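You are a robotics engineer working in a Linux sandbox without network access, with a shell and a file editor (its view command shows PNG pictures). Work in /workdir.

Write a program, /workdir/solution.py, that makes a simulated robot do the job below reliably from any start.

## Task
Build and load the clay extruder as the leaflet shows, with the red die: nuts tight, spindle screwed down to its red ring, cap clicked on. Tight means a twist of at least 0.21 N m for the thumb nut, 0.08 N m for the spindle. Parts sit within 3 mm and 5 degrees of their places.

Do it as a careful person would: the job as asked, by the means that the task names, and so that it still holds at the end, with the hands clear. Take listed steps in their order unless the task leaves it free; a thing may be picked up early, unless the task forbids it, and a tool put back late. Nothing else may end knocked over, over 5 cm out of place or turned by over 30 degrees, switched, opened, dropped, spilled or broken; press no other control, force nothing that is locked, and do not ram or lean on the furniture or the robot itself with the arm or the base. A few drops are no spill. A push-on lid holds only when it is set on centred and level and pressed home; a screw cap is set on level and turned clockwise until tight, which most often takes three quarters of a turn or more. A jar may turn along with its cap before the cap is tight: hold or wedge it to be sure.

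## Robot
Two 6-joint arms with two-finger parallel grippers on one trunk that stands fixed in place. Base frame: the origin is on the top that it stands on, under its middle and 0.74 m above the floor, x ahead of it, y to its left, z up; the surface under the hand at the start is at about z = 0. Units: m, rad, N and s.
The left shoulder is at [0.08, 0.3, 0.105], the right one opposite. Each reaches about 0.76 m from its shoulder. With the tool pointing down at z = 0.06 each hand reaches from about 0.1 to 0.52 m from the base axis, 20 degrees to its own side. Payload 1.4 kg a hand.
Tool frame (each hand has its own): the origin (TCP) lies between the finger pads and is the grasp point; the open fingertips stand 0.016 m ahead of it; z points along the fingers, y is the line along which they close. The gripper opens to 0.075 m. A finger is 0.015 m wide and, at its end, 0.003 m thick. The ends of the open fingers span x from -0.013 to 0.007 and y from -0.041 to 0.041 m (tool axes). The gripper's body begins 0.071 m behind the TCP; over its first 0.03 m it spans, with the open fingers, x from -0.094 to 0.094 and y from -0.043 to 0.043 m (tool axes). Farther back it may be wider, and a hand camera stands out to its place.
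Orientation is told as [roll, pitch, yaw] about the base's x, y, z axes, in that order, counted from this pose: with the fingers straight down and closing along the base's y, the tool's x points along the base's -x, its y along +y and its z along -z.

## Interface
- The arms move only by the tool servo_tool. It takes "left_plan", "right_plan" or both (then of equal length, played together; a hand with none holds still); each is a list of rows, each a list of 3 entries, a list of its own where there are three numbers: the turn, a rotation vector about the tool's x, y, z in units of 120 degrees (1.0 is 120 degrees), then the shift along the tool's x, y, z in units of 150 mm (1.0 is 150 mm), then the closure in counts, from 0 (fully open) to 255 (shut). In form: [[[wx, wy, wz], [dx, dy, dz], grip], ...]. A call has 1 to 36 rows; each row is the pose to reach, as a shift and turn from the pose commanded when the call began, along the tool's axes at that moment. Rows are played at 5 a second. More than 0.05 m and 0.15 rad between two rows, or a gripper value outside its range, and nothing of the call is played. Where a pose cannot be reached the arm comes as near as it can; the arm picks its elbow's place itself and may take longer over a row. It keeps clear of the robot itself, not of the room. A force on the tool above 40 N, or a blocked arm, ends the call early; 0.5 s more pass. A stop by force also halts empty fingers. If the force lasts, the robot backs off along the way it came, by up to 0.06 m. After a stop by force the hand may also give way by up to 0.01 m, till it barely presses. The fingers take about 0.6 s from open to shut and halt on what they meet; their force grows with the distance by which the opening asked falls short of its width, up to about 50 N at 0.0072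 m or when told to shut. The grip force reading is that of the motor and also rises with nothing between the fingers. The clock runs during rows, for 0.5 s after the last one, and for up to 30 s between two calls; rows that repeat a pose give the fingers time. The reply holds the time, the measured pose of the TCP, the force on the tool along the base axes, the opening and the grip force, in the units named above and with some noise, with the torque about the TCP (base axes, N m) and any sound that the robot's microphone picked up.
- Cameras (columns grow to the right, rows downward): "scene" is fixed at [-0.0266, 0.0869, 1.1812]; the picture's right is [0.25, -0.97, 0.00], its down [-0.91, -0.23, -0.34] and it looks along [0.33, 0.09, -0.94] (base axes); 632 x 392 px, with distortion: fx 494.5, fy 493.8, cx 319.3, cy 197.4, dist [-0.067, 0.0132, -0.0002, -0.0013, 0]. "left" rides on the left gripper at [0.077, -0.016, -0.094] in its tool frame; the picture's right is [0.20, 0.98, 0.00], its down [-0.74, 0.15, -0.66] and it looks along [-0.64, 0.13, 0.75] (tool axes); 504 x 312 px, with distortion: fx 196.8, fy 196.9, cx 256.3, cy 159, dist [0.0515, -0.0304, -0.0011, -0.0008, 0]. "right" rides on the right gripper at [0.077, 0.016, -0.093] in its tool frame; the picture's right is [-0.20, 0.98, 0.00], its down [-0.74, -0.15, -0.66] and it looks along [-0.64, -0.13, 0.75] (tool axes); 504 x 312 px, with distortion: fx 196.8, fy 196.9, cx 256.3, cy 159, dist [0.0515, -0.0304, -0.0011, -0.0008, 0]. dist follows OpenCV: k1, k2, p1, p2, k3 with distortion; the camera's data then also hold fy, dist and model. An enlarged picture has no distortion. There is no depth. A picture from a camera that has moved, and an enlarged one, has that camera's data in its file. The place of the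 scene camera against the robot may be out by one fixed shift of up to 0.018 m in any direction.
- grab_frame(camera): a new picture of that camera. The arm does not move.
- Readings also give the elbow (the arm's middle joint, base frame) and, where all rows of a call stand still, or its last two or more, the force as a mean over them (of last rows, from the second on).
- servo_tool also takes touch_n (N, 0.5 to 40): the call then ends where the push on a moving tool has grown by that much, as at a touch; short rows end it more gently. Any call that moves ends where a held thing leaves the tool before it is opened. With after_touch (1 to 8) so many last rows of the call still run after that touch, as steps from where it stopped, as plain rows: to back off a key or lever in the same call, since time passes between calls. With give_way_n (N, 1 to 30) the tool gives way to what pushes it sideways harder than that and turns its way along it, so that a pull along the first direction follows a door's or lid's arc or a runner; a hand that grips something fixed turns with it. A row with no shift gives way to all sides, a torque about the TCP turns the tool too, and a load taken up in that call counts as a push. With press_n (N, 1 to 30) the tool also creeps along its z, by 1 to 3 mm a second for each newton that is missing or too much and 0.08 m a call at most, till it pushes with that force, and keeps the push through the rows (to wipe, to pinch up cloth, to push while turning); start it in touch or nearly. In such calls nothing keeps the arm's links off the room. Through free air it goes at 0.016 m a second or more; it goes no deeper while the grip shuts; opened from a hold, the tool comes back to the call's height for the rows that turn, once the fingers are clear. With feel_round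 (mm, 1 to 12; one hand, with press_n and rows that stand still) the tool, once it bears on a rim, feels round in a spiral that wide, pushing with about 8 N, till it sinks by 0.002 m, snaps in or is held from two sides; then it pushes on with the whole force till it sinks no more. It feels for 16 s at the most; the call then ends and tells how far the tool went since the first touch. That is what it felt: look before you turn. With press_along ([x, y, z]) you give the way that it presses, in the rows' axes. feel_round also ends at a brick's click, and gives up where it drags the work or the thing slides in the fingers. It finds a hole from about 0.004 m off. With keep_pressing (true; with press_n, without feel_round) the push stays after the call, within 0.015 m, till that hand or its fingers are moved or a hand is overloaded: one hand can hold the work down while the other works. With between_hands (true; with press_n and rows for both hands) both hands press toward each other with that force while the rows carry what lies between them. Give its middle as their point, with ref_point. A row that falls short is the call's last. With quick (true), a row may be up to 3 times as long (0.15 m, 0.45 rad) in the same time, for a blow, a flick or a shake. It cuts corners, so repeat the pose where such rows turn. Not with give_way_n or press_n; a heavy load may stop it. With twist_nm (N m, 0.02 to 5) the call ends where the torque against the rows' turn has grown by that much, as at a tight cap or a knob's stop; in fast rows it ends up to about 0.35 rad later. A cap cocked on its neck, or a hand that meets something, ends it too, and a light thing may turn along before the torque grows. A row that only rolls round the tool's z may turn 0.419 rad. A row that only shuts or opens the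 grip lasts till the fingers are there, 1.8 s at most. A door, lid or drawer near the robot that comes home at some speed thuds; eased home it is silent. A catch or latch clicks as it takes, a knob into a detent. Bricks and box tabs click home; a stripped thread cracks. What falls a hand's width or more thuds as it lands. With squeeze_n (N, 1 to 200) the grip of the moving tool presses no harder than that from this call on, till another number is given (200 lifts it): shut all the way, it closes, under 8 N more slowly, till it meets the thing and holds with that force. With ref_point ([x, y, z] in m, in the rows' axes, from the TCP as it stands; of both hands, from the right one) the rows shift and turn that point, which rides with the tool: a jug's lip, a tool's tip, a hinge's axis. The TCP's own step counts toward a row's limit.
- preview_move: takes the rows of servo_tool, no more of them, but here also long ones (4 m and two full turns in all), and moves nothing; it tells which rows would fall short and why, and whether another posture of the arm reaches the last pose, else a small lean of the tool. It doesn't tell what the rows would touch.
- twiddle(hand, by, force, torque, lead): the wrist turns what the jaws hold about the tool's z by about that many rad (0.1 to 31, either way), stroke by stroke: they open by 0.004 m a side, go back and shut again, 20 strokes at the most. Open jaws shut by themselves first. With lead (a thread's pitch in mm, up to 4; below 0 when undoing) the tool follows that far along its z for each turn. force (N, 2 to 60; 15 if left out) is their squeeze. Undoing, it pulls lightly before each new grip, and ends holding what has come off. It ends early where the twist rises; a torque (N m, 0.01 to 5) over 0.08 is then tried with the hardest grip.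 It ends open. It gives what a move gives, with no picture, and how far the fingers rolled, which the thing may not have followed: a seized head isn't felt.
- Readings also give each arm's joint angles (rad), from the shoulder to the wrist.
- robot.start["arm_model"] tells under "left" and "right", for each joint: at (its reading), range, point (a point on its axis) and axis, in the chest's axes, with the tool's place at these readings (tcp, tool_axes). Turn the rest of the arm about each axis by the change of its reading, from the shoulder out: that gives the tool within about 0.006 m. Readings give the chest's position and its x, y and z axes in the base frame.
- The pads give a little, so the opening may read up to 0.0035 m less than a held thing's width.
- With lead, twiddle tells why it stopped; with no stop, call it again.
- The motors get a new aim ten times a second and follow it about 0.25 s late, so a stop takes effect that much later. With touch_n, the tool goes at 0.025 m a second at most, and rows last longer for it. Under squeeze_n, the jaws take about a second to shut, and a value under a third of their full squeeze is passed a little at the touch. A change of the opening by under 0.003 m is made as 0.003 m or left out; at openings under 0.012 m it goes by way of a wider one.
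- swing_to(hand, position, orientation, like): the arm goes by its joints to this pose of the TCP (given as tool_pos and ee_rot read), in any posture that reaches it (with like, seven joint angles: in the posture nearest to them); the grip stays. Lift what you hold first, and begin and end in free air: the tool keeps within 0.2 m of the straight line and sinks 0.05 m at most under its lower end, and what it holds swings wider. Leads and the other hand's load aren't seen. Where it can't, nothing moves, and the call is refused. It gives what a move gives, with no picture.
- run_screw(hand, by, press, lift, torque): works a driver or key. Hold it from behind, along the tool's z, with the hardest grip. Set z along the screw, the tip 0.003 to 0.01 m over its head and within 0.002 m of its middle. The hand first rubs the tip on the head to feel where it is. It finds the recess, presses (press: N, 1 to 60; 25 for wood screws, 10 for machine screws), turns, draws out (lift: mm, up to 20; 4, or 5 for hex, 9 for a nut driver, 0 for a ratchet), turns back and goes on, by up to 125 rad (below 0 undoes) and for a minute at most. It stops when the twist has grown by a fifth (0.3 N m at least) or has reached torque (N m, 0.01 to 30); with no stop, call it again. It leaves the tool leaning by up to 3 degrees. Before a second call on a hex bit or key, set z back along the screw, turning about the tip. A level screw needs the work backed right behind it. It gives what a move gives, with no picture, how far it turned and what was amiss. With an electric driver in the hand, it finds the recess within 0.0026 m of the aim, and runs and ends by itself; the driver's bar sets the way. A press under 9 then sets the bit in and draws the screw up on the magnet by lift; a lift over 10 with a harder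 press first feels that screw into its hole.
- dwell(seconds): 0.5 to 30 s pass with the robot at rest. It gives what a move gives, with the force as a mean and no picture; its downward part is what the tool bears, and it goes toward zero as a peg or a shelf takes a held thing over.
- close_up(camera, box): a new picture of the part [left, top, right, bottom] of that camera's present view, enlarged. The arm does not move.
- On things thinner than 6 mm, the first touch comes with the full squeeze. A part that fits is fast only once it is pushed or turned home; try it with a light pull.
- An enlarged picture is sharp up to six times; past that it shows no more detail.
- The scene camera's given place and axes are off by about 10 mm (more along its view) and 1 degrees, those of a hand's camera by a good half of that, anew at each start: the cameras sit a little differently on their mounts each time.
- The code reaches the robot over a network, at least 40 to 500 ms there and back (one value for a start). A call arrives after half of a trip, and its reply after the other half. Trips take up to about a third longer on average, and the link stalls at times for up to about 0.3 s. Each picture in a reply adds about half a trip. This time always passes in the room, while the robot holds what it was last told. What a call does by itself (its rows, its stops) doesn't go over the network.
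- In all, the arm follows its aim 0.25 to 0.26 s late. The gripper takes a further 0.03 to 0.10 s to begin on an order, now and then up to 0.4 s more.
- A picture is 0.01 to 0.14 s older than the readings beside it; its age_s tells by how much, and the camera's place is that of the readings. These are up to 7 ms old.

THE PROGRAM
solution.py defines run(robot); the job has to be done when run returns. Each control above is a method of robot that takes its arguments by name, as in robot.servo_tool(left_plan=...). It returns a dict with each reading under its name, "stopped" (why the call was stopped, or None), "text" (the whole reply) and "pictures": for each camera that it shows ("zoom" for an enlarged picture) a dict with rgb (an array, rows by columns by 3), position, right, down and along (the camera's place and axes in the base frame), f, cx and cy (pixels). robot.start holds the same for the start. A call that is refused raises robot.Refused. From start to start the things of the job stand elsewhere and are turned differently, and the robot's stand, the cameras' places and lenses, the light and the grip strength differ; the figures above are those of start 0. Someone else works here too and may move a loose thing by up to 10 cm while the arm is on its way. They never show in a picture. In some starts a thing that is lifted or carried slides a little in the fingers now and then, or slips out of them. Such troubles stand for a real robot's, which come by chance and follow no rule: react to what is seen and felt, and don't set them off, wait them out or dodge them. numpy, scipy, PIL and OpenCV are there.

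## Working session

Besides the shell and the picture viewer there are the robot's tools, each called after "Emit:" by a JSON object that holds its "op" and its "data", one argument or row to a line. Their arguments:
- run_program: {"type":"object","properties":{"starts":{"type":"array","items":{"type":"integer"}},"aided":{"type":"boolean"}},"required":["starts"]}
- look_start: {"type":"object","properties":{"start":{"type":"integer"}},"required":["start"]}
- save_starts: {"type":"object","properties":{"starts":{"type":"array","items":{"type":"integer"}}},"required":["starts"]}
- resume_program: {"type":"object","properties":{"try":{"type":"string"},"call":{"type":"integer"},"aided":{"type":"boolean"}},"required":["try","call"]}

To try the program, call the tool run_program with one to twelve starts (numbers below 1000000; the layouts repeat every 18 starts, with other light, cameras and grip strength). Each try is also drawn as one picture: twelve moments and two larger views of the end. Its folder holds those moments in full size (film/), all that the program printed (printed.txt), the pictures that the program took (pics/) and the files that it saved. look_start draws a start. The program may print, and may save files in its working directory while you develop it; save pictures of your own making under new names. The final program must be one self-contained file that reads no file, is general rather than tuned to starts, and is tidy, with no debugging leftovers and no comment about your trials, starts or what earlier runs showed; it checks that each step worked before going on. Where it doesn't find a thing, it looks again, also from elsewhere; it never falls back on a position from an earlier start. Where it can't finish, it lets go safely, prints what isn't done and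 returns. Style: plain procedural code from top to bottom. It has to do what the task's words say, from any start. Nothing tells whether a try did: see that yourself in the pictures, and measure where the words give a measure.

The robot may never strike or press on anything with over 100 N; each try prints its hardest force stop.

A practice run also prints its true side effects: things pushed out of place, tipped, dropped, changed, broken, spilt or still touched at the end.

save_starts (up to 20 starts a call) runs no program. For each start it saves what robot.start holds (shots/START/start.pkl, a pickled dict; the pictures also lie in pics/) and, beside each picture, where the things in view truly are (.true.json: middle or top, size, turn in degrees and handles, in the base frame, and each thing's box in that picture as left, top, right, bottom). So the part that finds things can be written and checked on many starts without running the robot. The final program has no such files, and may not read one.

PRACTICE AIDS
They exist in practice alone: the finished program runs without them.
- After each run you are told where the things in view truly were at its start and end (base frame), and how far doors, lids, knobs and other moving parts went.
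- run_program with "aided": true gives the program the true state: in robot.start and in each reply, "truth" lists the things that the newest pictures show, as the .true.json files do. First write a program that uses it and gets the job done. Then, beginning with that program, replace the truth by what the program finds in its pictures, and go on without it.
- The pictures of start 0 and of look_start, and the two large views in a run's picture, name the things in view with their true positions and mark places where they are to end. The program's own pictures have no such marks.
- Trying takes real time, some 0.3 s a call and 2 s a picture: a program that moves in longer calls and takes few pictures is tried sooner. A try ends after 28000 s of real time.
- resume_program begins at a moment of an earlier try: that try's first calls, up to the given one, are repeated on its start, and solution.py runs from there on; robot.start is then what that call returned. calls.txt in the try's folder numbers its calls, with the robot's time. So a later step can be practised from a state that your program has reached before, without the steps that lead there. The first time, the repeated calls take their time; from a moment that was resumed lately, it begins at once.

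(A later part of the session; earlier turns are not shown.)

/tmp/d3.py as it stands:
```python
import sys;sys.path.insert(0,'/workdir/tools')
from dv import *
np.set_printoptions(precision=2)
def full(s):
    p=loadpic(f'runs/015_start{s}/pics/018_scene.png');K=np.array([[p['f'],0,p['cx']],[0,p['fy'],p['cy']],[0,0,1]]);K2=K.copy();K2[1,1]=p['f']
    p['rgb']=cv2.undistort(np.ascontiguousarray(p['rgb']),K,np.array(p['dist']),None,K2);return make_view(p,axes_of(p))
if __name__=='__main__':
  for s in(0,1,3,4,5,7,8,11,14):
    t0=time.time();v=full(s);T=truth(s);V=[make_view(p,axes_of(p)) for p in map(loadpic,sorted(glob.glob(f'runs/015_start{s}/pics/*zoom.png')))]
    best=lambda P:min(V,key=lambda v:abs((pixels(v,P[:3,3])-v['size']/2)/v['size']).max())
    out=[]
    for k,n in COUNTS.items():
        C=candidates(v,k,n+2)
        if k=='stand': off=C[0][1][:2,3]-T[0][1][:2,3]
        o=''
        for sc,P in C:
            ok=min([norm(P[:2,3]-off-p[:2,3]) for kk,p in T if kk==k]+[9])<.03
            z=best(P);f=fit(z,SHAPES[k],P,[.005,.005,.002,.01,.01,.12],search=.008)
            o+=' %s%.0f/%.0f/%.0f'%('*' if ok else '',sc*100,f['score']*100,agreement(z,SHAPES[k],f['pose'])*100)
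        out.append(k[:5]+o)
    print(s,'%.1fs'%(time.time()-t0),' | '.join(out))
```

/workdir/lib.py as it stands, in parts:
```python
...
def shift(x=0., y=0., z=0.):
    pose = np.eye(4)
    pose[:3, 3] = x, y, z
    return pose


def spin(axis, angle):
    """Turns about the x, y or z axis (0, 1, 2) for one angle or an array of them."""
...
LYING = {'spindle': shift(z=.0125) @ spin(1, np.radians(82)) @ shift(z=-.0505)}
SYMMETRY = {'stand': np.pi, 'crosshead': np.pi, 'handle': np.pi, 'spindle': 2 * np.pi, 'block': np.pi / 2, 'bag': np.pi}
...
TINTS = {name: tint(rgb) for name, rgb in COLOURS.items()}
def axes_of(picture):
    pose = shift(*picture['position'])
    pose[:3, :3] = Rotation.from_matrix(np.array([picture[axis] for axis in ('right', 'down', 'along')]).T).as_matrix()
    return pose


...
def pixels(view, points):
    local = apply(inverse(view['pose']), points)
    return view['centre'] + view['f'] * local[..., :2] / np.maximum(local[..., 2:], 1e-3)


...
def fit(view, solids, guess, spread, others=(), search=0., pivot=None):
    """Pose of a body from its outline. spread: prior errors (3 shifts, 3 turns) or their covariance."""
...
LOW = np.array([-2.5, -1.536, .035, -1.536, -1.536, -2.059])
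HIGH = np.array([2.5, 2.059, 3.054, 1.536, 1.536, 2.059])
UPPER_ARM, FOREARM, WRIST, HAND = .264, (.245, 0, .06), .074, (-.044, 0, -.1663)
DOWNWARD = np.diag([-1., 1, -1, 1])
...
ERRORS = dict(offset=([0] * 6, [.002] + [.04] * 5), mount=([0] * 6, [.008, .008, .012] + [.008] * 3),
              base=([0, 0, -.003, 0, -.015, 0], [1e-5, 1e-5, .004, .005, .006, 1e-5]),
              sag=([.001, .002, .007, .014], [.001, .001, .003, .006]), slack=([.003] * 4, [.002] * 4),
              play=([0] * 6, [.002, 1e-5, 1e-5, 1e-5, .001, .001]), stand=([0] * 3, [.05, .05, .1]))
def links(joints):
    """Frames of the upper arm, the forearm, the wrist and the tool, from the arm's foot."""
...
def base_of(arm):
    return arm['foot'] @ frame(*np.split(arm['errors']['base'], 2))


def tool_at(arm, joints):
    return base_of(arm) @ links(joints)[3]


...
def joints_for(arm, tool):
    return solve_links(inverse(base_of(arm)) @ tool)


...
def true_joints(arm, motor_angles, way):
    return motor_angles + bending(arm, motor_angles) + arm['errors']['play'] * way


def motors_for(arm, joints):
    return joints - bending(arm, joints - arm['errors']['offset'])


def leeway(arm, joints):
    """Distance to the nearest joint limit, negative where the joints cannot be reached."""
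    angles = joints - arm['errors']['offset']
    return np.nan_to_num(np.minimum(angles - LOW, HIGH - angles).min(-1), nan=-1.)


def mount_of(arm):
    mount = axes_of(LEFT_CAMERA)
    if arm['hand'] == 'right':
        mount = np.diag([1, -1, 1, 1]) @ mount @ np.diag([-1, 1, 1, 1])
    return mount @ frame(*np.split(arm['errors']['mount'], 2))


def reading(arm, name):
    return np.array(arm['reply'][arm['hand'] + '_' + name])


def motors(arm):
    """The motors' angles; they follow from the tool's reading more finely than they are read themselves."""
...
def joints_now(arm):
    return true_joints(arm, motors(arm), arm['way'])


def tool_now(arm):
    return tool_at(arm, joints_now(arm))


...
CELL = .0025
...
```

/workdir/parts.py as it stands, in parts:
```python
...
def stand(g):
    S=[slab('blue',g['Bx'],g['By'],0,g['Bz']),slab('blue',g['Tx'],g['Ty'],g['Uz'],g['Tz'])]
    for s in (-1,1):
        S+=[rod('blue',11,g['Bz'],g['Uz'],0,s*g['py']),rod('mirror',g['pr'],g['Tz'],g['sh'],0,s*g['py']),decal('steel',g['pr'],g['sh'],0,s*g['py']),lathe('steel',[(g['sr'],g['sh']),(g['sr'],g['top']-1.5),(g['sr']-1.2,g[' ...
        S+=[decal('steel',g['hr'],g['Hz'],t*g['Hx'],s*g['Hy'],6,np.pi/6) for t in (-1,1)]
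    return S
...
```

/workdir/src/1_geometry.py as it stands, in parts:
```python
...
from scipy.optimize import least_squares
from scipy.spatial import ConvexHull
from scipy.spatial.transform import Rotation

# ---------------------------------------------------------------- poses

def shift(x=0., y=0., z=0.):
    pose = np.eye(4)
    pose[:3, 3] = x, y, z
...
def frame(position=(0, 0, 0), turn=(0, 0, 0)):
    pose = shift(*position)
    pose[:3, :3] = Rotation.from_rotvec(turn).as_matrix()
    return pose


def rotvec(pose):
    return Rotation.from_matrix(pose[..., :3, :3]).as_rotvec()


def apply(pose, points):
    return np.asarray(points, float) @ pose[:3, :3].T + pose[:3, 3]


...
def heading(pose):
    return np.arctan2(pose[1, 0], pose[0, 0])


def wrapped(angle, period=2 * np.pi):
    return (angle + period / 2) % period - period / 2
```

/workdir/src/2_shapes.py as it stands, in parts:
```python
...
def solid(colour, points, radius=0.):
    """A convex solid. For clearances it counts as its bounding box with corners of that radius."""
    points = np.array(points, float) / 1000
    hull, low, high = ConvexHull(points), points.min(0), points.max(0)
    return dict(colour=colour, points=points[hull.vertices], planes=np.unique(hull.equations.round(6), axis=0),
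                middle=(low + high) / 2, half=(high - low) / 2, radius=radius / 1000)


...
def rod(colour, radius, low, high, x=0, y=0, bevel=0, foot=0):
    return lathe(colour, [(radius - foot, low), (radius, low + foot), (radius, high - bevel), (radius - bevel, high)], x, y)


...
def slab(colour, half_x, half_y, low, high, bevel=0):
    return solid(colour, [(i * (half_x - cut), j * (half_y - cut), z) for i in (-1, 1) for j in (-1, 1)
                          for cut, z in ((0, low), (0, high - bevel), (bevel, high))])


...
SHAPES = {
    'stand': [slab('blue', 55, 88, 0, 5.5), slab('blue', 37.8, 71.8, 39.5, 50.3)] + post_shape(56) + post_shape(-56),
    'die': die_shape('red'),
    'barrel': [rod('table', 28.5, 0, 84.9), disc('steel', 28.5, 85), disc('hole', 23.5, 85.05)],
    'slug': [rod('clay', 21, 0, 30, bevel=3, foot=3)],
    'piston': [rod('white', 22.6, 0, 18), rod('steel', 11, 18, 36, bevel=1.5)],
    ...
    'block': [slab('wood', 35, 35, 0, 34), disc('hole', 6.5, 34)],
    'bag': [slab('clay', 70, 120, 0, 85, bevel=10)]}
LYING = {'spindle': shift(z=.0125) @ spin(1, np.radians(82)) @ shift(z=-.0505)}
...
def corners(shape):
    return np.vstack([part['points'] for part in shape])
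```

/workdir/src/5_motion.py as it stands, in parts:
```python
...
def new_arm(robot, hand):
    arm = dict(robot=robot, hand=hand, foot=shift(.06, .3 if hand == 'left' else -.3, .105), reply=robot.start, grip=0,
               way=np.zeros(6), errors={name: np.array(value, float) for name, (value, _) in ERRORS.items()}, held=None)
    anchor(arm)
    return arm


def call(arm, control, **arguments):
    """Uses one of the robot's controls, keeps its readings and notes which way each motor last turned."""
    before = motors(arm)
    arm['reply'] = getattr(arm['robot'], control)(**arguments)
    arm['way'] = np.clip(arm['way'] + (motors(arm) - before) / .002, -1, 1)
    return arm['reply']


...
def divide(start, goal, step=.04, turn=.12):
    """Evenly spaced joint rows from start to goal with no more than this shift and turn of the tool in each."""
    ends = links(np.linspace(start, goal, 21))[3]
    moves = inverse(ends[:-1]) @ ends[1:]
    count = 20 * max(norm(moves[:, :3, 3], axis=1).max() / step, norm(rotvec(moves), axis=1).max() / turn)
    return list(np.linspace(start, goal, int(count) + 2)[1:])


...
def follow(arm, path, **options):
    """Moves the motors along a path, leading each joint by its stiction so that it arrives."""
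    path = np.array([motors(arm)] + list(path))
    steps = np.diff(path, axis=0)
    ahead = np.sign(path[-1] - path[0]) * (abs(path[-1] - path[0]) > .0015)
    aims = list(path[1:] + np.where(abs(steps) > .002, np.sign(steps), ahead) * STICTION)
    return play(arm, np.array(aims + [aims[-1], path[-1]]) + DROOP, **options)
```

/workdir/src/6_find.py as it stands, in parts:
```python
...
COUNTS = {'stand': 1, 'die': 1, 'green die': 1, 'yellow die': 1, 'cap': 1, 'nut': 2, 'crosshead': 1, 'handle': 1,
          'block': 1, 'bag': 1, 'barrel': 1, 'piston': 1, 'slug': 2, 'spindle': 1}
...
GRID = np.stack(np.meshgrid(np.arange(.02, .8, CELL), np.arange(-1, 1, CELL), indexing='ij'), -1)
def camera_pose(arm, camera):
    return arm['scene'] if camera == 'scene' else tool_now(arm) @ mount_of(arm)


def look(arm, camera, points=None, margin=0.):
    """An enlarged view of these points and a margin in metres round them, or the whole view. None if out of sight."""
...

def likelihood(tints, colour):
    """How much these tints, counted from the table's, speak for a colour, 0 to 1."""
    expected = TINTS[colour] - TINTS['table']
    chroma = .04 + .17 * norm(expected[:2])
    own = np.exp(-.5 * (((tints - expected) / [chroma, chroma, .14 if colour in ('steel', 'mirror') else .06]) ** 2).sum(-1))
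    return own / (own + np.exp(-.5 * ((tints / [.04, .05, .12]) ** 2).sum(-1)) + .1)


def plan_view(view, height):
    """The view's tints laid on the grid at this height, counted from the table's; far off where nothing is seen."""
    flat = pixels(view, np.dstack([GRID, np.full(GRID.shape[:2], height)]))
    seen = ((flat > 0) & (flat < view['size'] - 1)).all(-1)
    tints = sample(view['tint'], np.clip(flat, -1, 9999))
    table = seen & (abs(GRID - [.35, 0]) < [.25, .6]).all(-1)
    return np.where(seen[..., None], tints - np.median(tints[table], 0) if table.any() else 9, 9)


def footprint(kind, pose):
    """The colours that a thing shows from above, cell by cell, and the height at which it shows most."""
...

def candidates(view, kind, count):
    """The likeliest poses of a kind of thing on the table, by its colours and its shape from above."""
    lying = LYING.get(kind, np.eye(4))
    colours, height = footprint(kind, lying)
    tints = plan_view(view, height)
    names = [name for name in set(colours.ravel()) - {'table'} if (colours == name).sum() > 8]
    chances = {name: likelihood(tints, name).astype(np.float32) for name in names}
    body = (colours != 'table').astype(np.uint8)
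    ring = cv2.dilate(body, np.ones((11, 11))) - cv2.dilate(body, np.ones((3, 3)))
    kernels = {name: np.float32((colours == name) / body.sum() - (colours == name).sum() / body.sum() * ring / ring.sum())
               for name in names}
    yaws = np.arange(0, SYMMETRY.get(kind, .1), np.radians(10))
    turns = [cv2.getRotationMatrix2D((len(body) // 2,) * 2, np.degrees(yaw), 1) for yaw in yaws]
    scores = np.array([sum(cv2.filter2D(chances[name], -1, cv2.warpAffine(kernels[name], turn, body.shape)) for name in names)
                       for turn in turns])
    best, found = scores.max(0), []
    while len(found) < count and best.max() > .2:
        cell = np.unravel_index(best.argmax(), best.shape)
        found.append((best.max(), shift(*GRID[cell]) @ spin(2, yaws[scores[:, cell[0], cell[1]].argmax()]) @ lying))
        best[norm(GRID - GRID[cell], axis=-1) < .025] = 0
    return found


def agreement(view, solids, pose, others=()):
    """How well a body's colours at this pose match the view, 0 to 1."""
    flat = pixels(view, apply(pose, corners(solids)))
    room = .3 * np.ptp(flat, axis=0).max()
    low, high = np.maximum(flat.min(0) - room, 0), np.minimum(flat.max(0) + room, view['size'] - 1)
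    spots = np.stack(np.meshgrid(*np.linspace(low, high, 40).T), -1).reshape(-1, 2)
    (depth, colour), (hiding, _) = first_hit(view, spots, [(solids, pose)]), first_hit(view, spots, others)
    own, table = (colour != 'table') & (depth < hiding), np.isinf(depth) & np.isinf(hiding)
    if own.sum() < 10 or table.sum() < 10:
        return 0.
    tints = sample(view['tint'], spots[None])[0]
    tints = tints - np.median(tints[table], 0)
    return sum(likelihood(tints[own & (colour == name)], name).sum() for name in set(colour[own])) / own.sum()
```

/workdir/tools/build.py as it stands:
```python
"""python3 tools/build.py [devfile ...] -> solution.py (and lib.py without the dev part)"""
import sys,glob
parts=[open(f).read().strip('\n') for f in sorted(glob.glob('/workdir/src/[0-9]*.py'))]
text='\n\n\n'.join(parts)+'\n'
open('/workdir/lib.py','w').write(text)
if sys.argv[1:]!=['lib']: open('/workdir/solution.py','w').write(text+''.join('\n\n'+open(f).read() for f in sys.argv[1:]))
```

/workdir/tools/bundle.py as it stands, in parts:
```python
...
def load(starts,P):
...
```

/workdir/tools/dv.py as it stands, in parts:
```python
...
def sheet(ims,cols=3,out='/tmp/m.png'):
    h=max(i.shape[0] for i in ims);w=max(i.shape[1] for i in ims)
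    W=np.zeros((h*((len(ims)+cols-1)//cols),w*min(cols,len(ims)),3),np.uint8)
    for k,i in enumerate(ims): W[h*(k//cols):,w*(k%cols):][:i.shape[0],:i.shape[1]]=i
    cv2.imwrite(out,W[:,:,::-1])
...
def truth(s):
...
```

```bash
cd /workdir && python3 - <<'E'
s=open('src/6_find.py').read()
a=s.index('def likelihood');b=s.index('def plan_view')
s=s[:a]+'''def likelihood(tints, colour):
    """How much these tints, counted from the table's, speak for a colour, 0 to 1."""
    table = np.exp(-.5 * ((tints / [.05, .06, .12]) ** 2).sum(-1))
    if colour == 'table':
        return table / (table + .1)
    expected = TINTS[colour] - TINTS['table']
    chroma, lightness = .04 + .17 * norm(expected[:2]), .15 if colour in ('steel', 'mirror', 'brass') else .075
    own = np.exp(-.5 * (((tints - expected) / [chroma, chroma, lightness]) ** 2).sum(-1))
    return own / (own + table + .1)


'''+s[b:]
a=s.index('def candidates');b=s.index('def agreement')
s=s[:a]+'''def candidates(view, kind, count, taken):
    """The likeliest poses of a kind of thing, by its colours and its shape from above, with bare table round it."""
    lying = LYING.get(kind, np.eye(4))
    colours, height = footprint(kind, lying)
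    tints = plan_view(view, height)
    body = (colours != 'table').astype(np.uint8)
    masks = {name: colours == name for name in set(colours.ravel()) if (colours == name).sum() > 8}
    masks['table'] = cv2.dilate(body, np.ones((11, 11))) - cv2.dilate(body, np.ones((5, 5)))
    chances = {name: np.float32(likelihood(tints, name)) for name in masks}
    yaws, scores = np.arange(0, SYMMETRY.get(kind, .1), np.radians(10)), []
    for yaw in yaws:
        turn = cv2.getRotationMatrix2D((len(body) // 2,) * 2, np.degrees(yaw), 1)
        sums = {name: cv2.filter2D(chances[name], -1, cv2.warpAffine(np.float32(masks[name]), turn, body.shape)) for name in masks}
        scores.append(sums.pop('table') / masks['table'].sum() * sum(sums.values()) / body.sum())
    best, found = np.max(scores, 0) * ~taken, []
    while len(found) < count and best.max() > .12:
        cell = np.unravel_index(best.argmax(), best.shape)
        found.append((best.max(), shift(*GRID[cell]) @ spin(2, yaws[np.argmax([score[cell] for score in scores])]) @ lying))
        best[norm(GRID - GRID[cell], axis=-1) < .025] = 0
    return found


'''+s[b:]
open('src/6_find.py','w').write(s)
s=open('/tmp/d3.py').read()
s=s.replace("f'runs/015_start{s}/pics/018_scene.png'","sorted(glob.glob(f'runs/015_start{s}/pics/*_scene.png'))[-1]").replace("candidates(v,k,n+2)","candidates(v,k,n+1,np.zeros(GRID.shape[:2],bool))")
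open('/tmp/d3.py','w').write(s)
E
python3 tools/build.py lib && python3 /tmp/d3.py
```

```text
0 5.4s stand *37/52/63 *31/10/40 | die *75/100/83 *26/11/34 | green *59/100/71 *20/7/28 | yello 13/17/17 12/15/16 | cap *67/100/84 40/47/31 | nut *64/100/80 *62/100/77 | cross *52/90/71 *44/74/65 | handl 55/25/3 54/25/4 | block *68/54/71 47/33/44 | bag 41/17/1 38/14/1 | barre *42/100/61 22/7/0 | pisto *79/83/83 44/47/47 | slug *72/91/77 *67/74/71 59/31/67 | spind 58/29/2 57/26/7
1 5.3s stand *38/71/64 *30/19/59 | die *67/100/80 *23/6/35 | green *44/100/63 *16/14/49 | yello *62/97/72 *22/6/32 | cap 44/43/34 15/12/4 | nut *42/100/72 32/44/22 31/44/4 | cross *48/97/71 41/70/64 | handl 51/31/26 48/28/5 | block *69/53/68 50/36/48 | bag *51/42/62 *42/29/56 | barre *32/94/57 25/0/1 | pisto *77/59/78 41/33/8 | slug 61/23/59 *56/96/70 50/30/2 | spind 53/25/8 53/33/7
3 5.2s stand *41/90/76 *31/91/76 | die *69/100/82 23/18/43 | green *48/100/66 *18/6/26 | yello | cap *67/100/79 36/43/31 | nut *46/100/72 *34/100/65 22/37/46 | cross *44/100/69 *35/74/57 | handl 37/33/68 35/19/52 | block *69/58/70 47/41/50 | bag *48/32/18 41/13/26 | barre *36/100/67 21/16/25 | pisto *73/83/86 41/38/4 | slug 51/61/60 51/18/8 *50/100/69 | spind 42/17/62 41/26/6
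4 5.6s stand *55/96/73 *39/33/57 | die | green *49/100/66 *17/2/30 | yello *61/100/73 *21/10/36 | cap *70/100/79 27/35/32 | nut *60/100/78 *58/91/78 33/26/18 | cross *47/90/60 *39/67/54 | handl *42/97/76 41/29/52 | block *70/76/67 51/31/45 | bag *62/72/12 *50/42/1 | barre *40/100/61 34/0/2 | pisto *74/91/87 43/3/22 | slug 58/32/62 *57/94/73 54/32/15 | spind 51/67/66 45/54/60
5 5.3s stand *45/79/71 *37/5/48 | die *59/100/73 *20/7/33 | green *52/100/69 *18/8/31 | yello *66/100/77 22/47/68 | cap *64/100/72 39/50/31 | nut *52/100/74 *49/100/77 34/33/22 | cross *57/100/71 *46/68/63 | handl 45/22/79 39/16/41 | block *71/61/71 52/35/47 | bag *53/73/0 42/41/0 | barre *42/100/63 34/0/1 | pisto *75/74/83 44/18/68 | slug 70/54/65 *59/100/75 52/28/25 | spind 49/23/56 48/23/55
7 5.5s stand *45/22/46 *37/11/30 | die 66/98/68 *24/6/19 | green 56/82/64 *21/4/24 | yello 66/85/68 *26/7/27 | cap 56/95/55 31/57/26 | nut 66/100/78 58/100/77 37/25/21 | cross 38/55/68 35/36/52 | handl 50/100/43 38/23/45 | block 51/25/30 46/26/44 | bag 43/9/33 42/12/29 | barre 56/100/69 28/16/43 | pisto 77/81/70 45/0/6 | slug *64/60/63 59/0/34 59/55/49 | spind 55/32/4 55/3/31
8 5.3s stand *42/80/69 *35/12/55 | die *72/100/78 *25/7/28 | green *52/100/66 *19/7/29 | yello | cap *57/100/81 40/44/33 | nut *57/100/75 *55/100/71 | cross *57/99/67 45/83/64 | handl *51/100/69 47/20/69 | block *68/57/68 48/33/46 | bag *46/29/0 41/14/0 | barre *31/79/63 20/21/35 | pisto *79/74/85 38/7/19 | slug 59/38/60 *53/75/65 45/16/14 | spind 53/67/61 48/46/60
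11 5.3s stand *33/68/62 *29/20/53 | die *72/100/77 *25/5/34 | green *54/100/66 *19/6/24 | yello *17/21/27 13/11/16 | cap *73/95/77 38/47/29 | nut *63/100/75 *59/100/74 33/46/63 | cross *55/100/79 46/70/64 | handl 41/24/52 41/19/39 | block *68/49/65 47/31/51 | bag 49/8/46 42/4/39 | barre *49/100/66 27/5/0 | pisto *72/74/79 42/42/45 | slug *64/81/73 61/57/58 *51/79/73 | spind 55/78/70 51/19/60
14 5.1s stand *48/86/76 *37/31/57 | die *24/54/47 | green *52/100/67 18/100/67 | yello | cap *51/100/82 42/44/33 | nut *53/100/74 *51/100/74 | cross *59/99/71 *46/66/61 | handl 58/23/4 58/21/4 | block *67/60/68 46/36/53 | bag 54/0/7 53/0/1 | barre *49/96/64 26/6/4 | pisto *79/67/83 45/0/2 | slug 65/32/64 *65/96/75 47/35/60 | spind *58/59/65 53/26/6
```

```bash
cd /workdir && cat > /tmp/d4.py <<'E'
import sys;sys.path.insert(0,'/tmp')
from d3 import *
ims=[]
for s in map(int,sys.argv[1:]):
    v=full(s);flat=pixels(v,np.dstack([GRID,np.full(GRID.shape[:2],.01)]));im=cv2.remap(v['smooth'],*np.float32(flat).transpose(2,0,1),1).astype(np.uint8)
    im=np.ascontiguousarray(im[::-1,::-1]);im=cv2.resize(im,None,fx=1.5,fy=1.5)
    for k in('stand','handle','spindle','slug','bag'):
        for sc,P in candidates(v,k,3,np.zeros(GRID.shape[:2],bool)):
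            c=(int((1-P[1,3])/CELL*1.5),int((.8-P[0,3])/CELL*1.5));cv2.circle(im,c,3,(255,0,255),-1);cv2.putText(im,k[:3]+'%d'%(sc*100),c,0,.45,(0,255,0),1)
    ims.append(im)
sheet(ims,1)
E
python3 /tmp/d4.py 0 7
```

```text
(no output)
```

View /tmp/m.png

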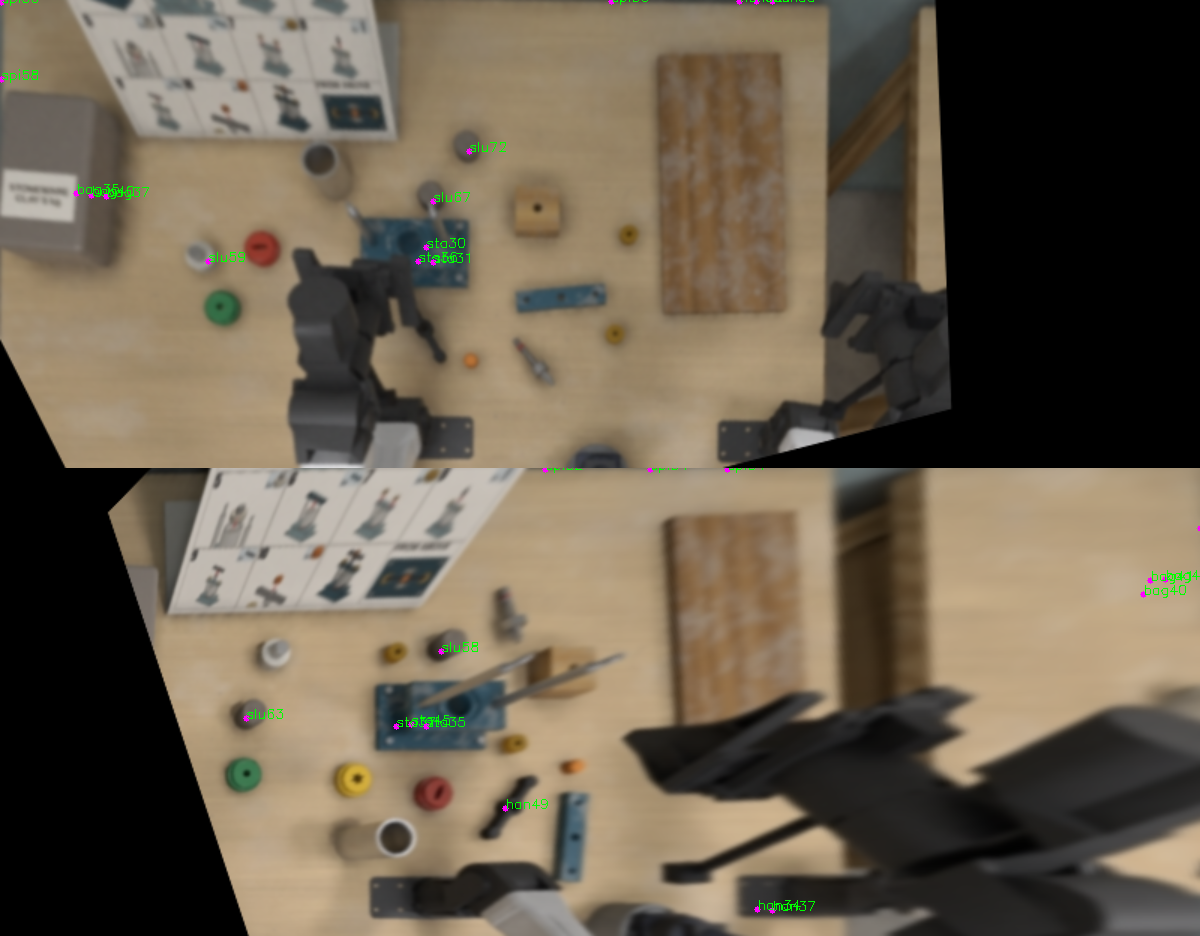

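```bash
cd /workdir && python3 - <<'E'
s=open('src/6_find.py').read()
s=s.replace("sums = {name: cv2.filter2D(chances[name], -1, cv2.warpAffine(np.float32(masks[name]), turn, body.shape)) for name in masks}",
"""sums = {name: cv2.filter2D(chances[name], -1, cv2.warpAffine(np.float32(mask), turn, body.shape),
                                   borderType=cv2.BORDER_CONSTANT) for name, mask in masks.items()}""")
s=s.replace("found.append((best.max(), shift(*GRID[cell]) @ spin(2, yaws[np.argmax([score[cell] for score in scores])]) @ lying))","found.append(shift(*GRID[cell]) @ spin(2, yaws[np.argmax([score[cell] for score in scores])]) @ lying)")
s=s.replace("""    tints = tints - np.median(tints[table], 0)
    return sum(""","""    strange = norm((tints - TINTS['table']) * [1, 1, .3], axis=1)
    tints = tints - np.median(tints[table & (strange <= np.median(strange[table]))], 0)
    return sum(""")
s+='''

def bodies(things, but=None):
    return [(SHAPES[thing['kind']], thing['pose']) for thing in things if thing is not but]


def in_view(arm, camera, but=None):
    """The bodies that may hide a thing from this camera or stand behind it."""
    known = bodies([thing for thing in arm['things'] if thing['kind'] not in ('leaflet', 'bag')], but)
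    if camera == 'scene':
        return known
    return known + [(fingers(reading(arm, 'finger_gap')), tool_now(arm))]


def measure(arm, camera, kind, guess, doubt, but=None):
    """Fits a thing that stands on the table within doubt of the guess. Returns its pose and the quality, 0 to 1."""
    shape, others = SHAPES[kind], in_view(arm, camera, but)
    view = look(arm, camera, apply(guess, corners(shape)), doubt + .008)
    if view is None:
        return guess, 0.
    height = .015 if camera == 'scene' else .002
    spread = [doubt + .002, doubt + .002, height, .01, .01, .15 if kind in SYMMETRY else 1e-3]
    found = fit(view, shape, guess, spread, others, search=doubt)
    found = fit(view, shape, found['pose'], spread, others, search=.003)
    return found['pose'], found['score'] * agreement(view, shape, found['pose'], others) * min(1, found['count'] / 25)


def on_table(arm, camera, kind, pose):
    """The pose moved along the line of sight until the thing rests on the table."""
    lying, eye = LYING.get(kind, np.eye(4)), camera_pose(arm, camera)[:3, 3]
    foot = pose @ inverse(lying)
    place = eye + (foot[:3, 3] - eye) * eye[2] / (eye[2] - foot[2, 3])
    return shift(*place) @ spin(2, heading(foot)) @ lying


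def covered(things):
    """The cells of the grid that these things cover."""
    taken = np.zeros(GRID.shape[:2], np.uint8)
    for solids, pose in bodies(things):
        cells = (apply(pose, corners(solids))[:, :2] - GRID[0, 0]) / CELL
        cv2.fillConvexPoly(taken, cv2.convexHull(np.int32(cells[:, ::-1])), 1)
    return taken > 0


def find_leaflet(view):
    """The leaflet leans back from the nearest long side of the largest white patch."""
    white = np.uint8((likelihood(plan_view(view, 0), 'white') > .4) & (GRID[..., 0] > .3))
    patches = cv2.findContours(cv2.dilate(white, np.ones((3, 3))), cv2.RETR_EXTERNAL, cv2.CHAIN_APPROX_SIMPLE)[0]
    if not patches:
        return []
    loop = cv2.approxPolyDP(cv2.convexHull(max(patches, key=cv2.contourArea)), 4, True)[:, 0]
    loop = GRID[loop[:, 1], loop[:, 0]]
    sides = [(a, b) for a, b in zip(loop, np.roll(loop, 1, 0)) if .2 < norm(a - b) < .5]
    if not sides:
        return []
    a, b = min(sides, key=lambda side: side[0][0] + side[1][0])
    yaw = wrapped(np.arctan2(*(b - a)[::-1]) + np.pi / 2, np.pi)
    return [dict(kind='leaflet', pose=shift(*(a + b) / 2) @ spin(2, yaw) @ spin(1, np.radians(35)))]


def missing(arm):
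    kinds = [thing['kind'] for thing in arm['things']]
    return {kind: count - kinds.count(kind) for kind, count in COUNTS.items() if kinds.count(kind) < count}


def scan(arm, camera):
    """Adds to the list of things those that are missing from it and that this camera shows now."""
    view = look(arm, camera)
    if camera == 'scene' and not any(thing['kind'] == 'leaflet' for thing in arm['things']):
        arm['things'] += find_leaflet(view)
    for kind, count in missing(arm).items():
        found = []
        for guess in candidates(view, kind, count + 3, covered(arm['things'])):
            pose, quality = measure(arm, camera, kind, guess, .03 if kind in ('stand', 'bag') else .01)
            found.append((quality, dict(kind=kind, pose=on_table(arm, camera, kind, pose))))
            if sum(quality > .45 for quality, _ in found) >= count:
                break
        for quality, thing in sorted(found, key=lambda item: -item[0]):
            cell = np.clip(((thing['pose'][:2, 3] - GRID[0, 0]) / CELL).astype(int), 0, np.array(GRID.shape[:2]) - 1)
            if quality > .27 and kind in missing(arm) and not covered(arm['things'])[tuple(cell)]:
                arm['things'].append(thing)
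'''
open('src/6_find.py','w').write(s)
s=open('src/2_shapes.py').read()
s=s.replace("""    'bag': [slab('clay', 70, 120, 0, 85, bevel=10)]}""","""    'bag': [slab('clay', 70, 120, 0, 85, bevel=10)],
    'leaflet': [slab('white', 4, 215, 0, 325)]}
FINGER = [(16, -6, 6, 2.5), (-11, -28, 6, 7), (-50, -60, 5, 25), (-70, -90, 5, 25)]  # z, x from, x to, thickness""")
s+='''

def fingers(gap):
    return [solid('finger', [(x, side * (500 * gap + y), z) for z, low, high, thick in FINGER for x in (low, high) for y in (0, thick)])
            for side in (-1, 1)]
'''
open('src/2_shapes.py','w').write(s)
E
cat > src/7_route.py <<'E'
# ---------------------------------------------------------------- keeping clear of things

MAST = [rod('black', 48, 0, 40), rod('black', 28, 0, 900)]
FOOT = [rod('black', 48, -105, 45), slab('black', 38, 102, -105, -85)]
HAND_BALLS = np.array([(x, y, -91, 20) for x in (-74, -54, -34, -14) for y in (-23, 0, 23)]
                      + [(-44, 0, -125, 35), (-44, 0, -150, 35), (20, 0, -112, 11), (42, 0, -112, 11), (62, 0, -108, 11)]) / 1000


def finger_balls(gap):
    balls = []
    for z in (14.5, 8, 0, -11, -24, -37, -50, -62):
        low, high, thick = [np.interp(-z, *np.array(FINGER).T[[0, i]] * [[-1], [1]]) for i in (1, 2, 3)]
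        for x in np.linspace(low + thick / 2, high - thick / 2, 4):
            balls += [(x, side * (500 * gap + thick / 2), z, thick / 2) for side in (-1, 1)]
    return np.array(balls) / 1000


def filling(solids, pose):
    """Balls (x, y, z, radius) that roughly fill a body."""
    balls = []
    for part in solids:
        radius = np.clip(part['half'].min(), .005, .012)
        axes = [np.linspace(-1, 1, int(2 * half / radius / 1.5) + 1) * max(half - radius, 0) for half in part['half']]
        centres = np.stack(np.meshgrid(*axes), -1).reshape(-1, 3)
        if part['radius']:
            centres[:, :2] /= np.maximum(norm(centres[:, :2], axis=1) / max(part['radius'] - radius, 1e-4), 1)[:, None]
        if part['half'][2] > .001:
            balls += [(*centre, radius) for centre in apply(pose, centres + part['middle'])]
    return np.array(balls)


def tool_balls(arm, gap, held=None):
    """The hand, with the thing that it holds, as balls in the tool's frame."""
    balls = [finger_balls(gap), HAND_BALLS, [(.083, -.017 * np.sign(arm['foot'][1, 3]), -.102, .02)]]
    return np.vstack(balls + ([filling(SHAPES[held['kind']], held['pose'])] if held else []))


def distance_to(solids, pose, points):
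    """Distance of points from a body, negative inside."""
    local, nearest = apply(inverse(pose), points), np.inf
    for part in solids:
        if part['half'][2] > .001:
            x, y, z = np.moveaxis(abs(local - part['middle']) - part['half'] + np.array([1, 1, 0]) * part['radius'], -1, 0)
            flat = np.hypot(np.maximum(x, 0), np.maximum(y, 0)) + np.minimum(np.maximum(x, y), 0) - part['radius']
            nearest = np.minimum(nearest, np.hypot(np.maximum(flat, 0), np.maximum(z, 0)) + np.minimum(np.maximum(flat, z), 0))
    return nearest


def clearance(arm, joints, balls, obstacles, floor=0.):
    """For rows of joint angles, the room between the arm and the obstacles, the table at that floor, and the robot itself."""
    joints = np.atleast_2d(joints)
    reached = leeway(arm, joints) > .02
    room = np.full(len(joints), -1.)
    if not reached.any():
        return room
    upper, fore, wrist, tool = [base_of(arm) @ link for link in links(joints[reached])]

    def placed(link, local):
        return np.array(local)[:, :3] @ link[:, :3, :3].transpose(0, 2, 1) + link[:, None, :3, 3]

    hand = np.concatenate([placed(tool, balls), placed(wrist, [(0, 0, 0), (0, 0, -WRIST), (.05, 0, -WRIST)])], 1)
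    points = np.concatenate([hand, placed(fore, [(x, 0, .06) for x in (.04, .09, .14, .19)])], 1)
    radii = np.r_[balls[:, 3], [.045] * 3, [.035] * 4]
    nearest = points[..., 2] - floor
    for solids, pose in obstacles + [(MAST, np.eye(4)), (FOOT, arm['foot'])]:
        size = norm(corners(solids), axis=1).max()
        near = norm(points - pose[:3, 3], axis=-1) < size + .11
        if near.any():
            nearest[near] = np.minimum(nearest[near], distance_to(solids, pose, points[near]))
    nearest[:, :hand.shape[1]] = np.minimum(nearest[:, :hand.shape[1]], norm(
        hand[:, :, None] - placed(upper, [(0, 0, z) for z in (.06, .12, .18)])[:, None], axis=-1).min(-1) - .038)
    room[reached] = np.minimum((nearest - radii).min(1), norm(fore[:, :2, 3], axis=1) - .1)
    return room


def route(arm, goal, balls, obstacles, margin):
    """Joint waypoints to the goal that keep the margin, except near ends that lie closer. None if there is no way."""
    nodes = np.array([np.clip(joints_now(arm), LOW + arm['errors']['offset'] + .025, HIGH + arm['errors']['offset'] - .025), goal])
    ends = clearance(arm, nodes, balls, obstacles) - .003
    tips = tool_at(arm, nodes)[:, :3, 3]

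    def passable(a, b):
        rows = np.array(divide(a, b, .012, .06))
        away = norm(tool_at(arm, rows)[:, None, :3, 3] - tips, axis=-1)
        return (clearance(arm, rows, balls, obstacles) > np.minimum(margin, (ends + .2 * away).min(1))).all()

    lengths = np.zeros((2, 2))
    for spread in (0, .25, .4, .6):
        fresh = nodes[0] + arm['dice'].choice([0, .25, .5, .75, 1], (300, 1)) * (goal - nodes[0]) + arm['dice'].normal(0, spread, (300, 6))
        nodes = np.vstack([nodes, fresh[clearance(arm, fresh, balls, obstacles) > margin + .005][:50]]) if spread else nodes
        old, lengths = lengths, norm((nodes[:, None] - nodes) * [2, 2, 2, 1, 1, .5], axis=-1) + .2
        lengths[:len(old), :len(old)][np.isinf(old)] = np.inf
        free = set()
        for _ in range(60):
            before = dijkstra(lengths, indices=1, return_predecessors=True)[1]
            path = [0]
            while path[-1] > -1 and path[-1] != 1:
                path.append(before[path[-1]])
            if path[-1] != 1:
                break
            for a, b in zip(path, path[1:]):
                if (a, b) not in free and not passable(nodes[a], nodes[b]):
                    lengths[a, b] = lengths[b, a] = np.inf
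                    break
                free.add((a, b))
            else:
                return list(nodes[path[1:]])
    return None


def travel(arm, goal, margin=.03):
    """Moves through free air to these joint angles."""
    balls = tool_balls(arm, reading(arm, 'finger_gap'), arm['held'])
    for share in (1, .5):
        path = route(arm, goal, balls, bodies(arm['things']), margin * share)
        if path:
            aims = [motors(arm)] + list(motors_for(arm, np.array(path)))
            stopped = follow(arm, [row for a, b in zip(aims, aims[1:]) for row in divide(a, b)])
            if stopped:
                raise Setback(f'the arm was stopped on its way ({stopped})')
            return
    raise Setback('there is no clear way for the arm')


def rise(arm, height):
    """Lifts the hand straight up, leaning it no more than the wrist needs."""
    tool, yaw, path = tool_now(arm), motors(arm)[0], []
    leans = spin(2, yaw) @ spin(1, -np.arange(0, 1.2, .02)) @ spin(2, -yaw) @ frame(turn=rotvec(tool))
    for z in np.linspace(tool[2, 3], max(height, tool[2, 3]), 7)[1:]:
        options = joints_for(arm, shift(*tool[:2, 3], z) @ leans)
        path += list(options[leeway(arm, options) > .06][:1])
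    if path:
        follow(arm, motors_for(arm, np.array(path)))


def parked(arm, swing=1.9):
    return np.array([swing * np.sign(arm['foot'][1, 3]), -.45, 1.45, 1.3, 0, 0])
E
cat > src/8_calibrate.py <<'E'
# ---------------------------------------------------------------- calibrating the arm on the stand

TYPICAL, SPREAD = [np.concatenate([entry[i] for entry in ERRORS.values()]).astype(float) for i in (0, 1)]
STAND_MIDDLE = np.array([0, 0, .06])


def with_errors(arm, vector):
    cuts = np.cumsum([len(value) for value, _ in ERRORS.values()])[:-1]
    return dict(arm, errors=dict(zip(ERRORS, np.split(vector, cuts))))


def stand_seen(arm, first, angles, ways):
    """Where the hand camera has the stand, first taken to be at that pose, for rows of motor angles."""
    x, y, yaw = arm['errors']['stand']
    return inverse(tool_at(arm, true_joints(arm, angles, ways)) @ mount_of(arm)) @ first @ shift(x, y) @ spin(2, yaw)


def differences(poses, others):
    return np.concatenate([(poses - others)[..., :3, :] @ np.append(STAND_MIDDLE, 1), rotvec(poses @ inverse(others))], -1)


def next_viewpoint(arm, first, estimate, doubt, margin):
    """Of many clear poses that show the stand, the joint angles that tell most about the errors."""
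    dice, count = arm['dice'], 1500
    towards = np.arctan2(*(stand_of(arm)[:2, 3] - arm['foot'][:2, 3])[::-1])
    cameras = (shift(*apply(stand_of(arm), [0, 0, .08])) @ spin(2, towards + dice.uniform(-1.4, 1.4, count))
               @ spin(1, np.pi / 2 + dice.uniform(.3, 1.4, count)) @ spin(2, -np.pi / 2 + dice.uniform(-1, 1, count)))
    cameras[:, :3, 3] -= cameras[:, :3, 2] * dice.uniform(.18, .36, (count, 1))
    cameras = cameras @ spin(0, dice.uniform(-.1, .35, count)) @ spin(1, dice.uniform(-.4, .4, count))
    options = joints_for(arm, cameras @ inverse(mount_of(arm)))
    options = options[leeway(arm, options) > .12][:250]
    options = options[clearance(arm, options, tool_balls(arm, .075), bodies(arm['things'])) > margin]
    if not len(options):
        raise Setback('there is no clear view of the stand')
    angles = motors_for(arm, options)
    seen = np.array([stand_seen(with_errors(arm, estimate + change), first, angles, 0) for change in np.eye(len(estimate) + 1, len(estimate), -1) * 1e-5])
    slopes = differences(seen[1:], seen[0]).transpose(1, 2, 0) / 1e-5 / np.array([.001] * 3 + [.003] * 3)[:, None]
    gain = np.linalg.slogdet(np.eye(6) + slopes @ doubt @ slopes.transpose(0, 2, 1))[1]
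    best = np.argmax(gain - .5 * norm(options - joints_now(arm), axis=1))
    return options[best], np.sqrt(np.diag(slopes[best] @ doubt @ slopes[best].T)[:3].max()) / 1000


def sight_stand(arm, doubt):
    """The stand as the hand camera shows it now, or None."""
    guess, shape = stand_of(arm), SHAPES['stand']
    view = look(arm, arm['hand'], apply(guess, corners(shape)), doubt + .01)
    if view is None:
        return None
    others, pivot = in_view(arm, arm['hand'], arm['stand']), apply(guess, STAND_MIDDLE)
    along = (pivot - view['pose'][:3, 3]) / norm(pivot - view['pose'][:3, 3])
    fits = []
    for depth in np.array([0, -.4, .4, -.8, .8]) * doubt:
        found = fit(view, shape, shift(*along * depth) @ guess, [doubt] * 3 + [2 * doubt] * 3, others[-1:], doubt)
        found = fit(view, shape, found['pose'], [.02] * 3 + [.06] * 3, others[-1:], .003)
        fits.append(fit(view, shape, found['pose'], [.02] * 3 + [.06] * 3, others, pivot=apply(found['pose'], STAND_MIDDLE)))
        if fits[-1]['score'] > .75:
            break
    best = max(fits, key=lambda found: found['score'])
    if best['score'] < .62 or best['count'] < 80:
        return None
    whiten = np.linalg.cholesky(inverse(inverse(best['weight']) + np.diag(np.square([.0004] * 3 + [.0015] * 3)))).T
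    return dict(angles=motors(arm), way=arm['way'], camera=view['pose'], pose=best['pose'], whiten=whiten)


def stand_of(arm):
    return arm['stand']['pose']


def calibrate(arm, wanted=14):
    """Estimates the arm's errors and the stand's pose from views of the stand; the scene's things move along with it."""
    first, estimate, doubt, sights = stand_of(arm), TYPICAL, np.diag(SPREAD ** 2), []

    def misfit(vector):
        batch = {key: np.array([sight[key] for sight in sights]) for key in sights[0]}
        expected = batch['camera'] @ stand_seen(with_errors(arm, vector), first, batch['angles'], batch['way'])
        miss = (batch['whiten'] @ differences(expected, batch['pose'])[..., None])[..., 0]
        return np.r_[(miss / (1 + (miss ** 2).sum(1, keepdims=True) / 20) ** .25).ravel(), (vector - TYPICAL) / SPREAD]

    for _ in range(2 * wanted):
        margin = .07 if len(sights) < 2 else .04
        joints, unsure = next_viewpoint(arm, first, estimate, doubt, margin)
        travel(arm, joints, margin)
        call(arm, 'dwell', seconds=.5)
        sight = sight_stand(arm, min(2 * unsure + .005, .07))
        if sight:
            sights.append(sight)
            solved = least_squares(misfit, estimate, x_scale=SPREAD, max_nfev=30)
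            estimate, doubt = solved.x, inverse(solved.jac.T @ solved.jac)
            arm['errors'] = with_errors(arm, estimate)['errors']
            x, y, yaw = arm['errors']['stand']
            correction = first @ shift(x, y) @ spin(2, yaw) @ inverse(stand_of(arm))
            arm['scene'] = correction @ arm['scene']
            for thing in arm['things']:
                thing['pose'] = correction @ thing['pose']
        if len(sights) == wanted:
            return
    if len(sights) < wanted / 2:
        raise Setback('the hand camera does not show the stand well')
E
python3 - <<'E'
s=open('/workdir/src/1_geometry.py').read()
s=s.replace("from scipy.spatial import ConvexHull","from scipy.sparse.csgraph import dijkstra\nfrom scipy.spatial import ConvexHull")
s=s.replace("""

# ---------------------------------------------------------------- poses
""",'''

class Setback(Exception):
    """A step did not work; the text says what was seen or felt."""


# ---------------------------------------------------------------- poses
''')
open('/workdir/src/1_geometry.py','w').write(s)
s=open('/workdir/src/5_motion.py').read()
s=s.replace("""errors={name: np.array(value, float) for name, (value, _) in ERRORS.items()}, held=None)""","""errors={name: np.array(value, float) for name, (value, _) in ERRORS.items()},
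               held=None, things=[], scene=axes_of(robot.start['pictures']['scene']), dice=np.random.default_rng(0))""")
open('/workdir/src/5_motion.py','w').write(s)
E
cat > src/9_job.py <<'E'
# ---------------------------------------------------------------- the job

def get_ready(robot):
    """Swings both arms out of the scene camera's way, finds the things and returns the arm nearest to the stand."""
    arms = [new_arm(robot, hand) for hand in ('left', 'right')]
    survey = dict(arms[0])
    for arm in arms:
        rise(arm, .3)
    for swing in (1.9, 1.2, 0):
        for arm in arms:
            follow(arm, divide(motors(arm), parked(arm, swing)))
        scan(survey, 'scene')
        if not set(missing(survey)) - {'bag', 'block', 'green die', 'yellow die'}:
            break
    stands = [thing for thing in survey['things'] if thing['kind'] == 'stand']
    if not stands:
        raise Setback('the stand is not to be seen')
    arms.sort(key=lambda arm: norm(arm['foot'][:2, 3] - stands[0]['pose'][:2, 3]))
    follow(arms[1], divide(motors(arms[1]), parked(arms[1])))
    arms[0].update(things=survey['things'], stand=stands[0])
    return arms[0]
E
cat > dev/calib.py <<'E'
import pickle,time
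def run(robot):
    np.set_printoptions(precision=1,suppress=True,linewidth=200)
    t0=time.process_time()
    arm=get_ready(robot);print('ready',arm['reply']['time'],time.process_time()-t0,'missing',missing(arm))
    print([(t['kind'],(t['pose'][:2,3]*1e3).round().tolist()) for t in arm['things']])
    global sight_stand
    old=sight_stand
    def sight_stand(a,d):
        r=old(a,d);print('sight %.0f'%(d*1e3),motors(a),None if r is None else differences(r['pose'],stand_of(a))*1e3);return r
    calibrate(arm);print('cal',arm['reply']['time'],time.process_time()-t0,{k:(v*1e3).round(1).tolist() for k,v in arm['errors'].items()})
    print([(t['kind'],(t['pose'][:2,3]*1e3).round().tolist()) for t in arm['things']])
    travel(arm,parked(arm));call(arm,'dwell',seconds=.5)
    pickle.dump({k:v for k,v in arm.items() if k not in('robot','reply')},open('state.pkl','wb'))
E
python3 tools/build.py dev/calib.py && python3 - <<'E'
import sys;sys.path.insert(0,'/workdir/tools')
from dv import *
class Fake:
    def __init__(s,n):
        s.start=pickle.load(open(f'shots/{n}/start.pkl','rb'))
    def swing_to(s,**k): return s.start
arm=new_arm(Fake(7),'left');arm['things']=[dict(kind=k,pose=p) for k,p in truth(7) if k in SHAPES and k!='leaflet'];arm['stand']=arm['things'][0]
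print(arm['robot'].start['pictures']['left'].keys())
q=parked(arm);print([ (base_of(arm)@l)[:3,3] for l in links(q)],clearance(arm,q,tool_balls(arm,.075),bodies(arm['things'])),clearance(arm,np.array([parked(arm,s) for s in np.arange(0,1.9,.2)]),tool_balls(arm,.075),bodies(arm['things'])))
t=time.time();q,u=next_viewpoint(arm,stand_of(arm),TYPICAL,np.diag(SPREAD**2),.07);print(q,u,time.time()-t)
C=tool_at(arm,q)@mount_of(arm);print(C,apply(inverse(C),[.36,.3,.08]))
t=time.time();print(route(arm,q,tool_balls(arm,.075),bodies(arm['things']),.03),time.time()-t)
g=joints_for(arm,shift(.4,-.0,.06)@DOWNWARD);t=time.time();print(route(arm,g,tool_balls(arm,.075),bodies(arm['things']),.03),time.time()-t)
E
```

```text
dict_keys(['position', 'right', 'down', 'along', 'f', 'cx', 'cy', 'fy', 'dist', 'model', 'age_s', 'rgb'])
[array([0.05, 0.32, 0.1 ]), array([0.09, 0.21, 0.34]), array([0.03, 0.37, 0.52]), array([-0.02,  0.52,  0.33])] [0.11] [0.11 0.11 0.11 0.11 0.11 0.11 0.11 0.11 0.11 0.11]Traceback (most recent call last):
  File "<stdin>", line 10, in <module>
  File "/workdir/lib.py", line 833, in next_viewpoint
    slopes = differences(seen[1:], seen[0]).transpose(1, 2, 0) / 1e-5 / np.array([.001] * 3 + [.003] * 3)[:, None]
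             ~~~~~~~~~~~^^^^^^^^^^^^^^^^^^^
  File "/workdir/lib.py", line 815, in differences
    return np.concatenate([(poses - others)[..., :3, :] @ np.append(STAND_MIDDLE, 1), rotvec(poses @ inverse(others))], -1)
                                                                                      ~~~~~~^^^^^^^^^^^^^^^^^^^^^^^^^
  File "/workdir/lib.py", line 45, in rotvec
    return Rotation.from_matrix(pose[..., :3, :3]).as_rotvec()
           ~~~~~~~~~~~~~~~~~~~~^^^^^^^^^^^^^^^^^^^
  File "scipy/spatial/transform/_rotation.pyx", line 1128, in scipy.spatial.transform._rotation.Rotation.from_matrix
ValueError: Expected `matrix` to have shape (3, 3) or (N, 3, 3), got (35, 12, 3, 3)
```

```bash
cd /workdir && python3 - <<'E'
s=open('src/1_geometry.py').read()
s=s.replace("return Rotation.from_matrix(pose[..., :3, :3]).as_rotvec()","return Rotation.from_matrix(pose[..., :3, :3].reshape(-1, 3, 3)).as_rotvec().reshape(pose.shape[:-2] + (3,))")
open('src/1_geometry.py','w').write(s)
s=open('src/7_route.py').read()
a=s.index("    nearest = points[..., 2] - floor");b=s.index("def route")
s=s[:a]+'''    nearest = points[..., 2] - floor
    for solids, pose in obstacles:
        near = norm(points - pose[:3, 3], axis=-1) < norm(corners(solids), axis=1).max() + .12
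        nearest[near] = np.minimum(nearest[near], distance_to(solids, pose, points[near]))
    itself = np.minimum(distance_to(MAST, np.eye(4), points), distance_to(FOOT, arm['foot'], points))
    folded = norm(hand[:, :, None] - placed(upper, [(0, 0, z) for z in (.06, .12, .18)])[:, None], axis=-1).min(-1) - .038
    itself = np.min([(itself - radii).min(1), (folded - radii[:-4]).min(1), norm(fore[:, :2, 3], axis=1) - .12], 0)
    room[reached] = np.minimum((nearest - radii).min(1), 2.5 * itself)  # the robot's own place is known better
    return room


'''+s[b:]
open('src/7_route.py','w').write(s)
E
cat > tools/fake.py <<'E'
from dv import *
class Fake:
    def __init__(s,n):
        s.start=pickle.load(open(f'/workdir/shots/{n}/start.pkl','rb'))
    def swing_to(s,**k): return s.start
def fake(n):
    T=truth(n);arm=new_arm(Fake(n),'left' if T[0][1][1,3]>0 else 'right')
    arm['things']=[dict(kind=k,pose=p if k!='leaflet' else p@spin(2,np.pi/2)@shift(-.092)@spin(1,np.radians(35))) for k,p in T if k in SHAPES];arm['stand']=arm['things'][0]
    return arm
E
python3 tools/build.py dev/calib.py && wc -l lib.py && python3 - <<'E'
import sys;sys.path.insert(0,'/workdir/tools')
from fake import *
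arm=fake(7)
t=time.time();q,u=next_viewpoint(arm,stand_of(arm),TYPICAL,np.diag(SPREAD**2),.07);print(q,u,time.time()-t)
C=tool_at(arm,q)@mount_of(arm);print(C,apply(inverse(C),[.36,.3,.08]))
t=time.time();print(route(arm,q,tool_balls(arm,.075),bodies(arm['things']),.03),time.time()-t)
g=joints_for(arm,shift(.4,-.0,.06)@DOWNWARD);t=time.time();print(route(arm,g,tool_balls(arm,.075),bodies(arm['things']),.03),time.time()-t)
E
```

```text
916 lib.py
[ 0.83 -0.14  1.8   1.36 -1.08  1.25] 0.05335155860885841 0.03487038612365723
[[-0.7  -0.59  0.41  0.29]
 [-0.68  0.73 -0.1   0.37]
 [-0.23 -0.35 -0.91  0.4 ]
 [ 0.    0.    0.    1.  ]] [0.07 0.02 0.33]
[array([ 0.37,  0.03,  1.51,  1.  , -0.73,  0.76]), array([ 0.83, -0.14,  1.8 ,  1.36, -1.08,  1.25])] 0.06719970703125
[array([-0.46,  0.66,  0.86,  1.16,  0.14,  0.44]), array([-0.66,  1.  ,  0.61,  1.54, -0.01,  0.66])] 0.096588134765625
```

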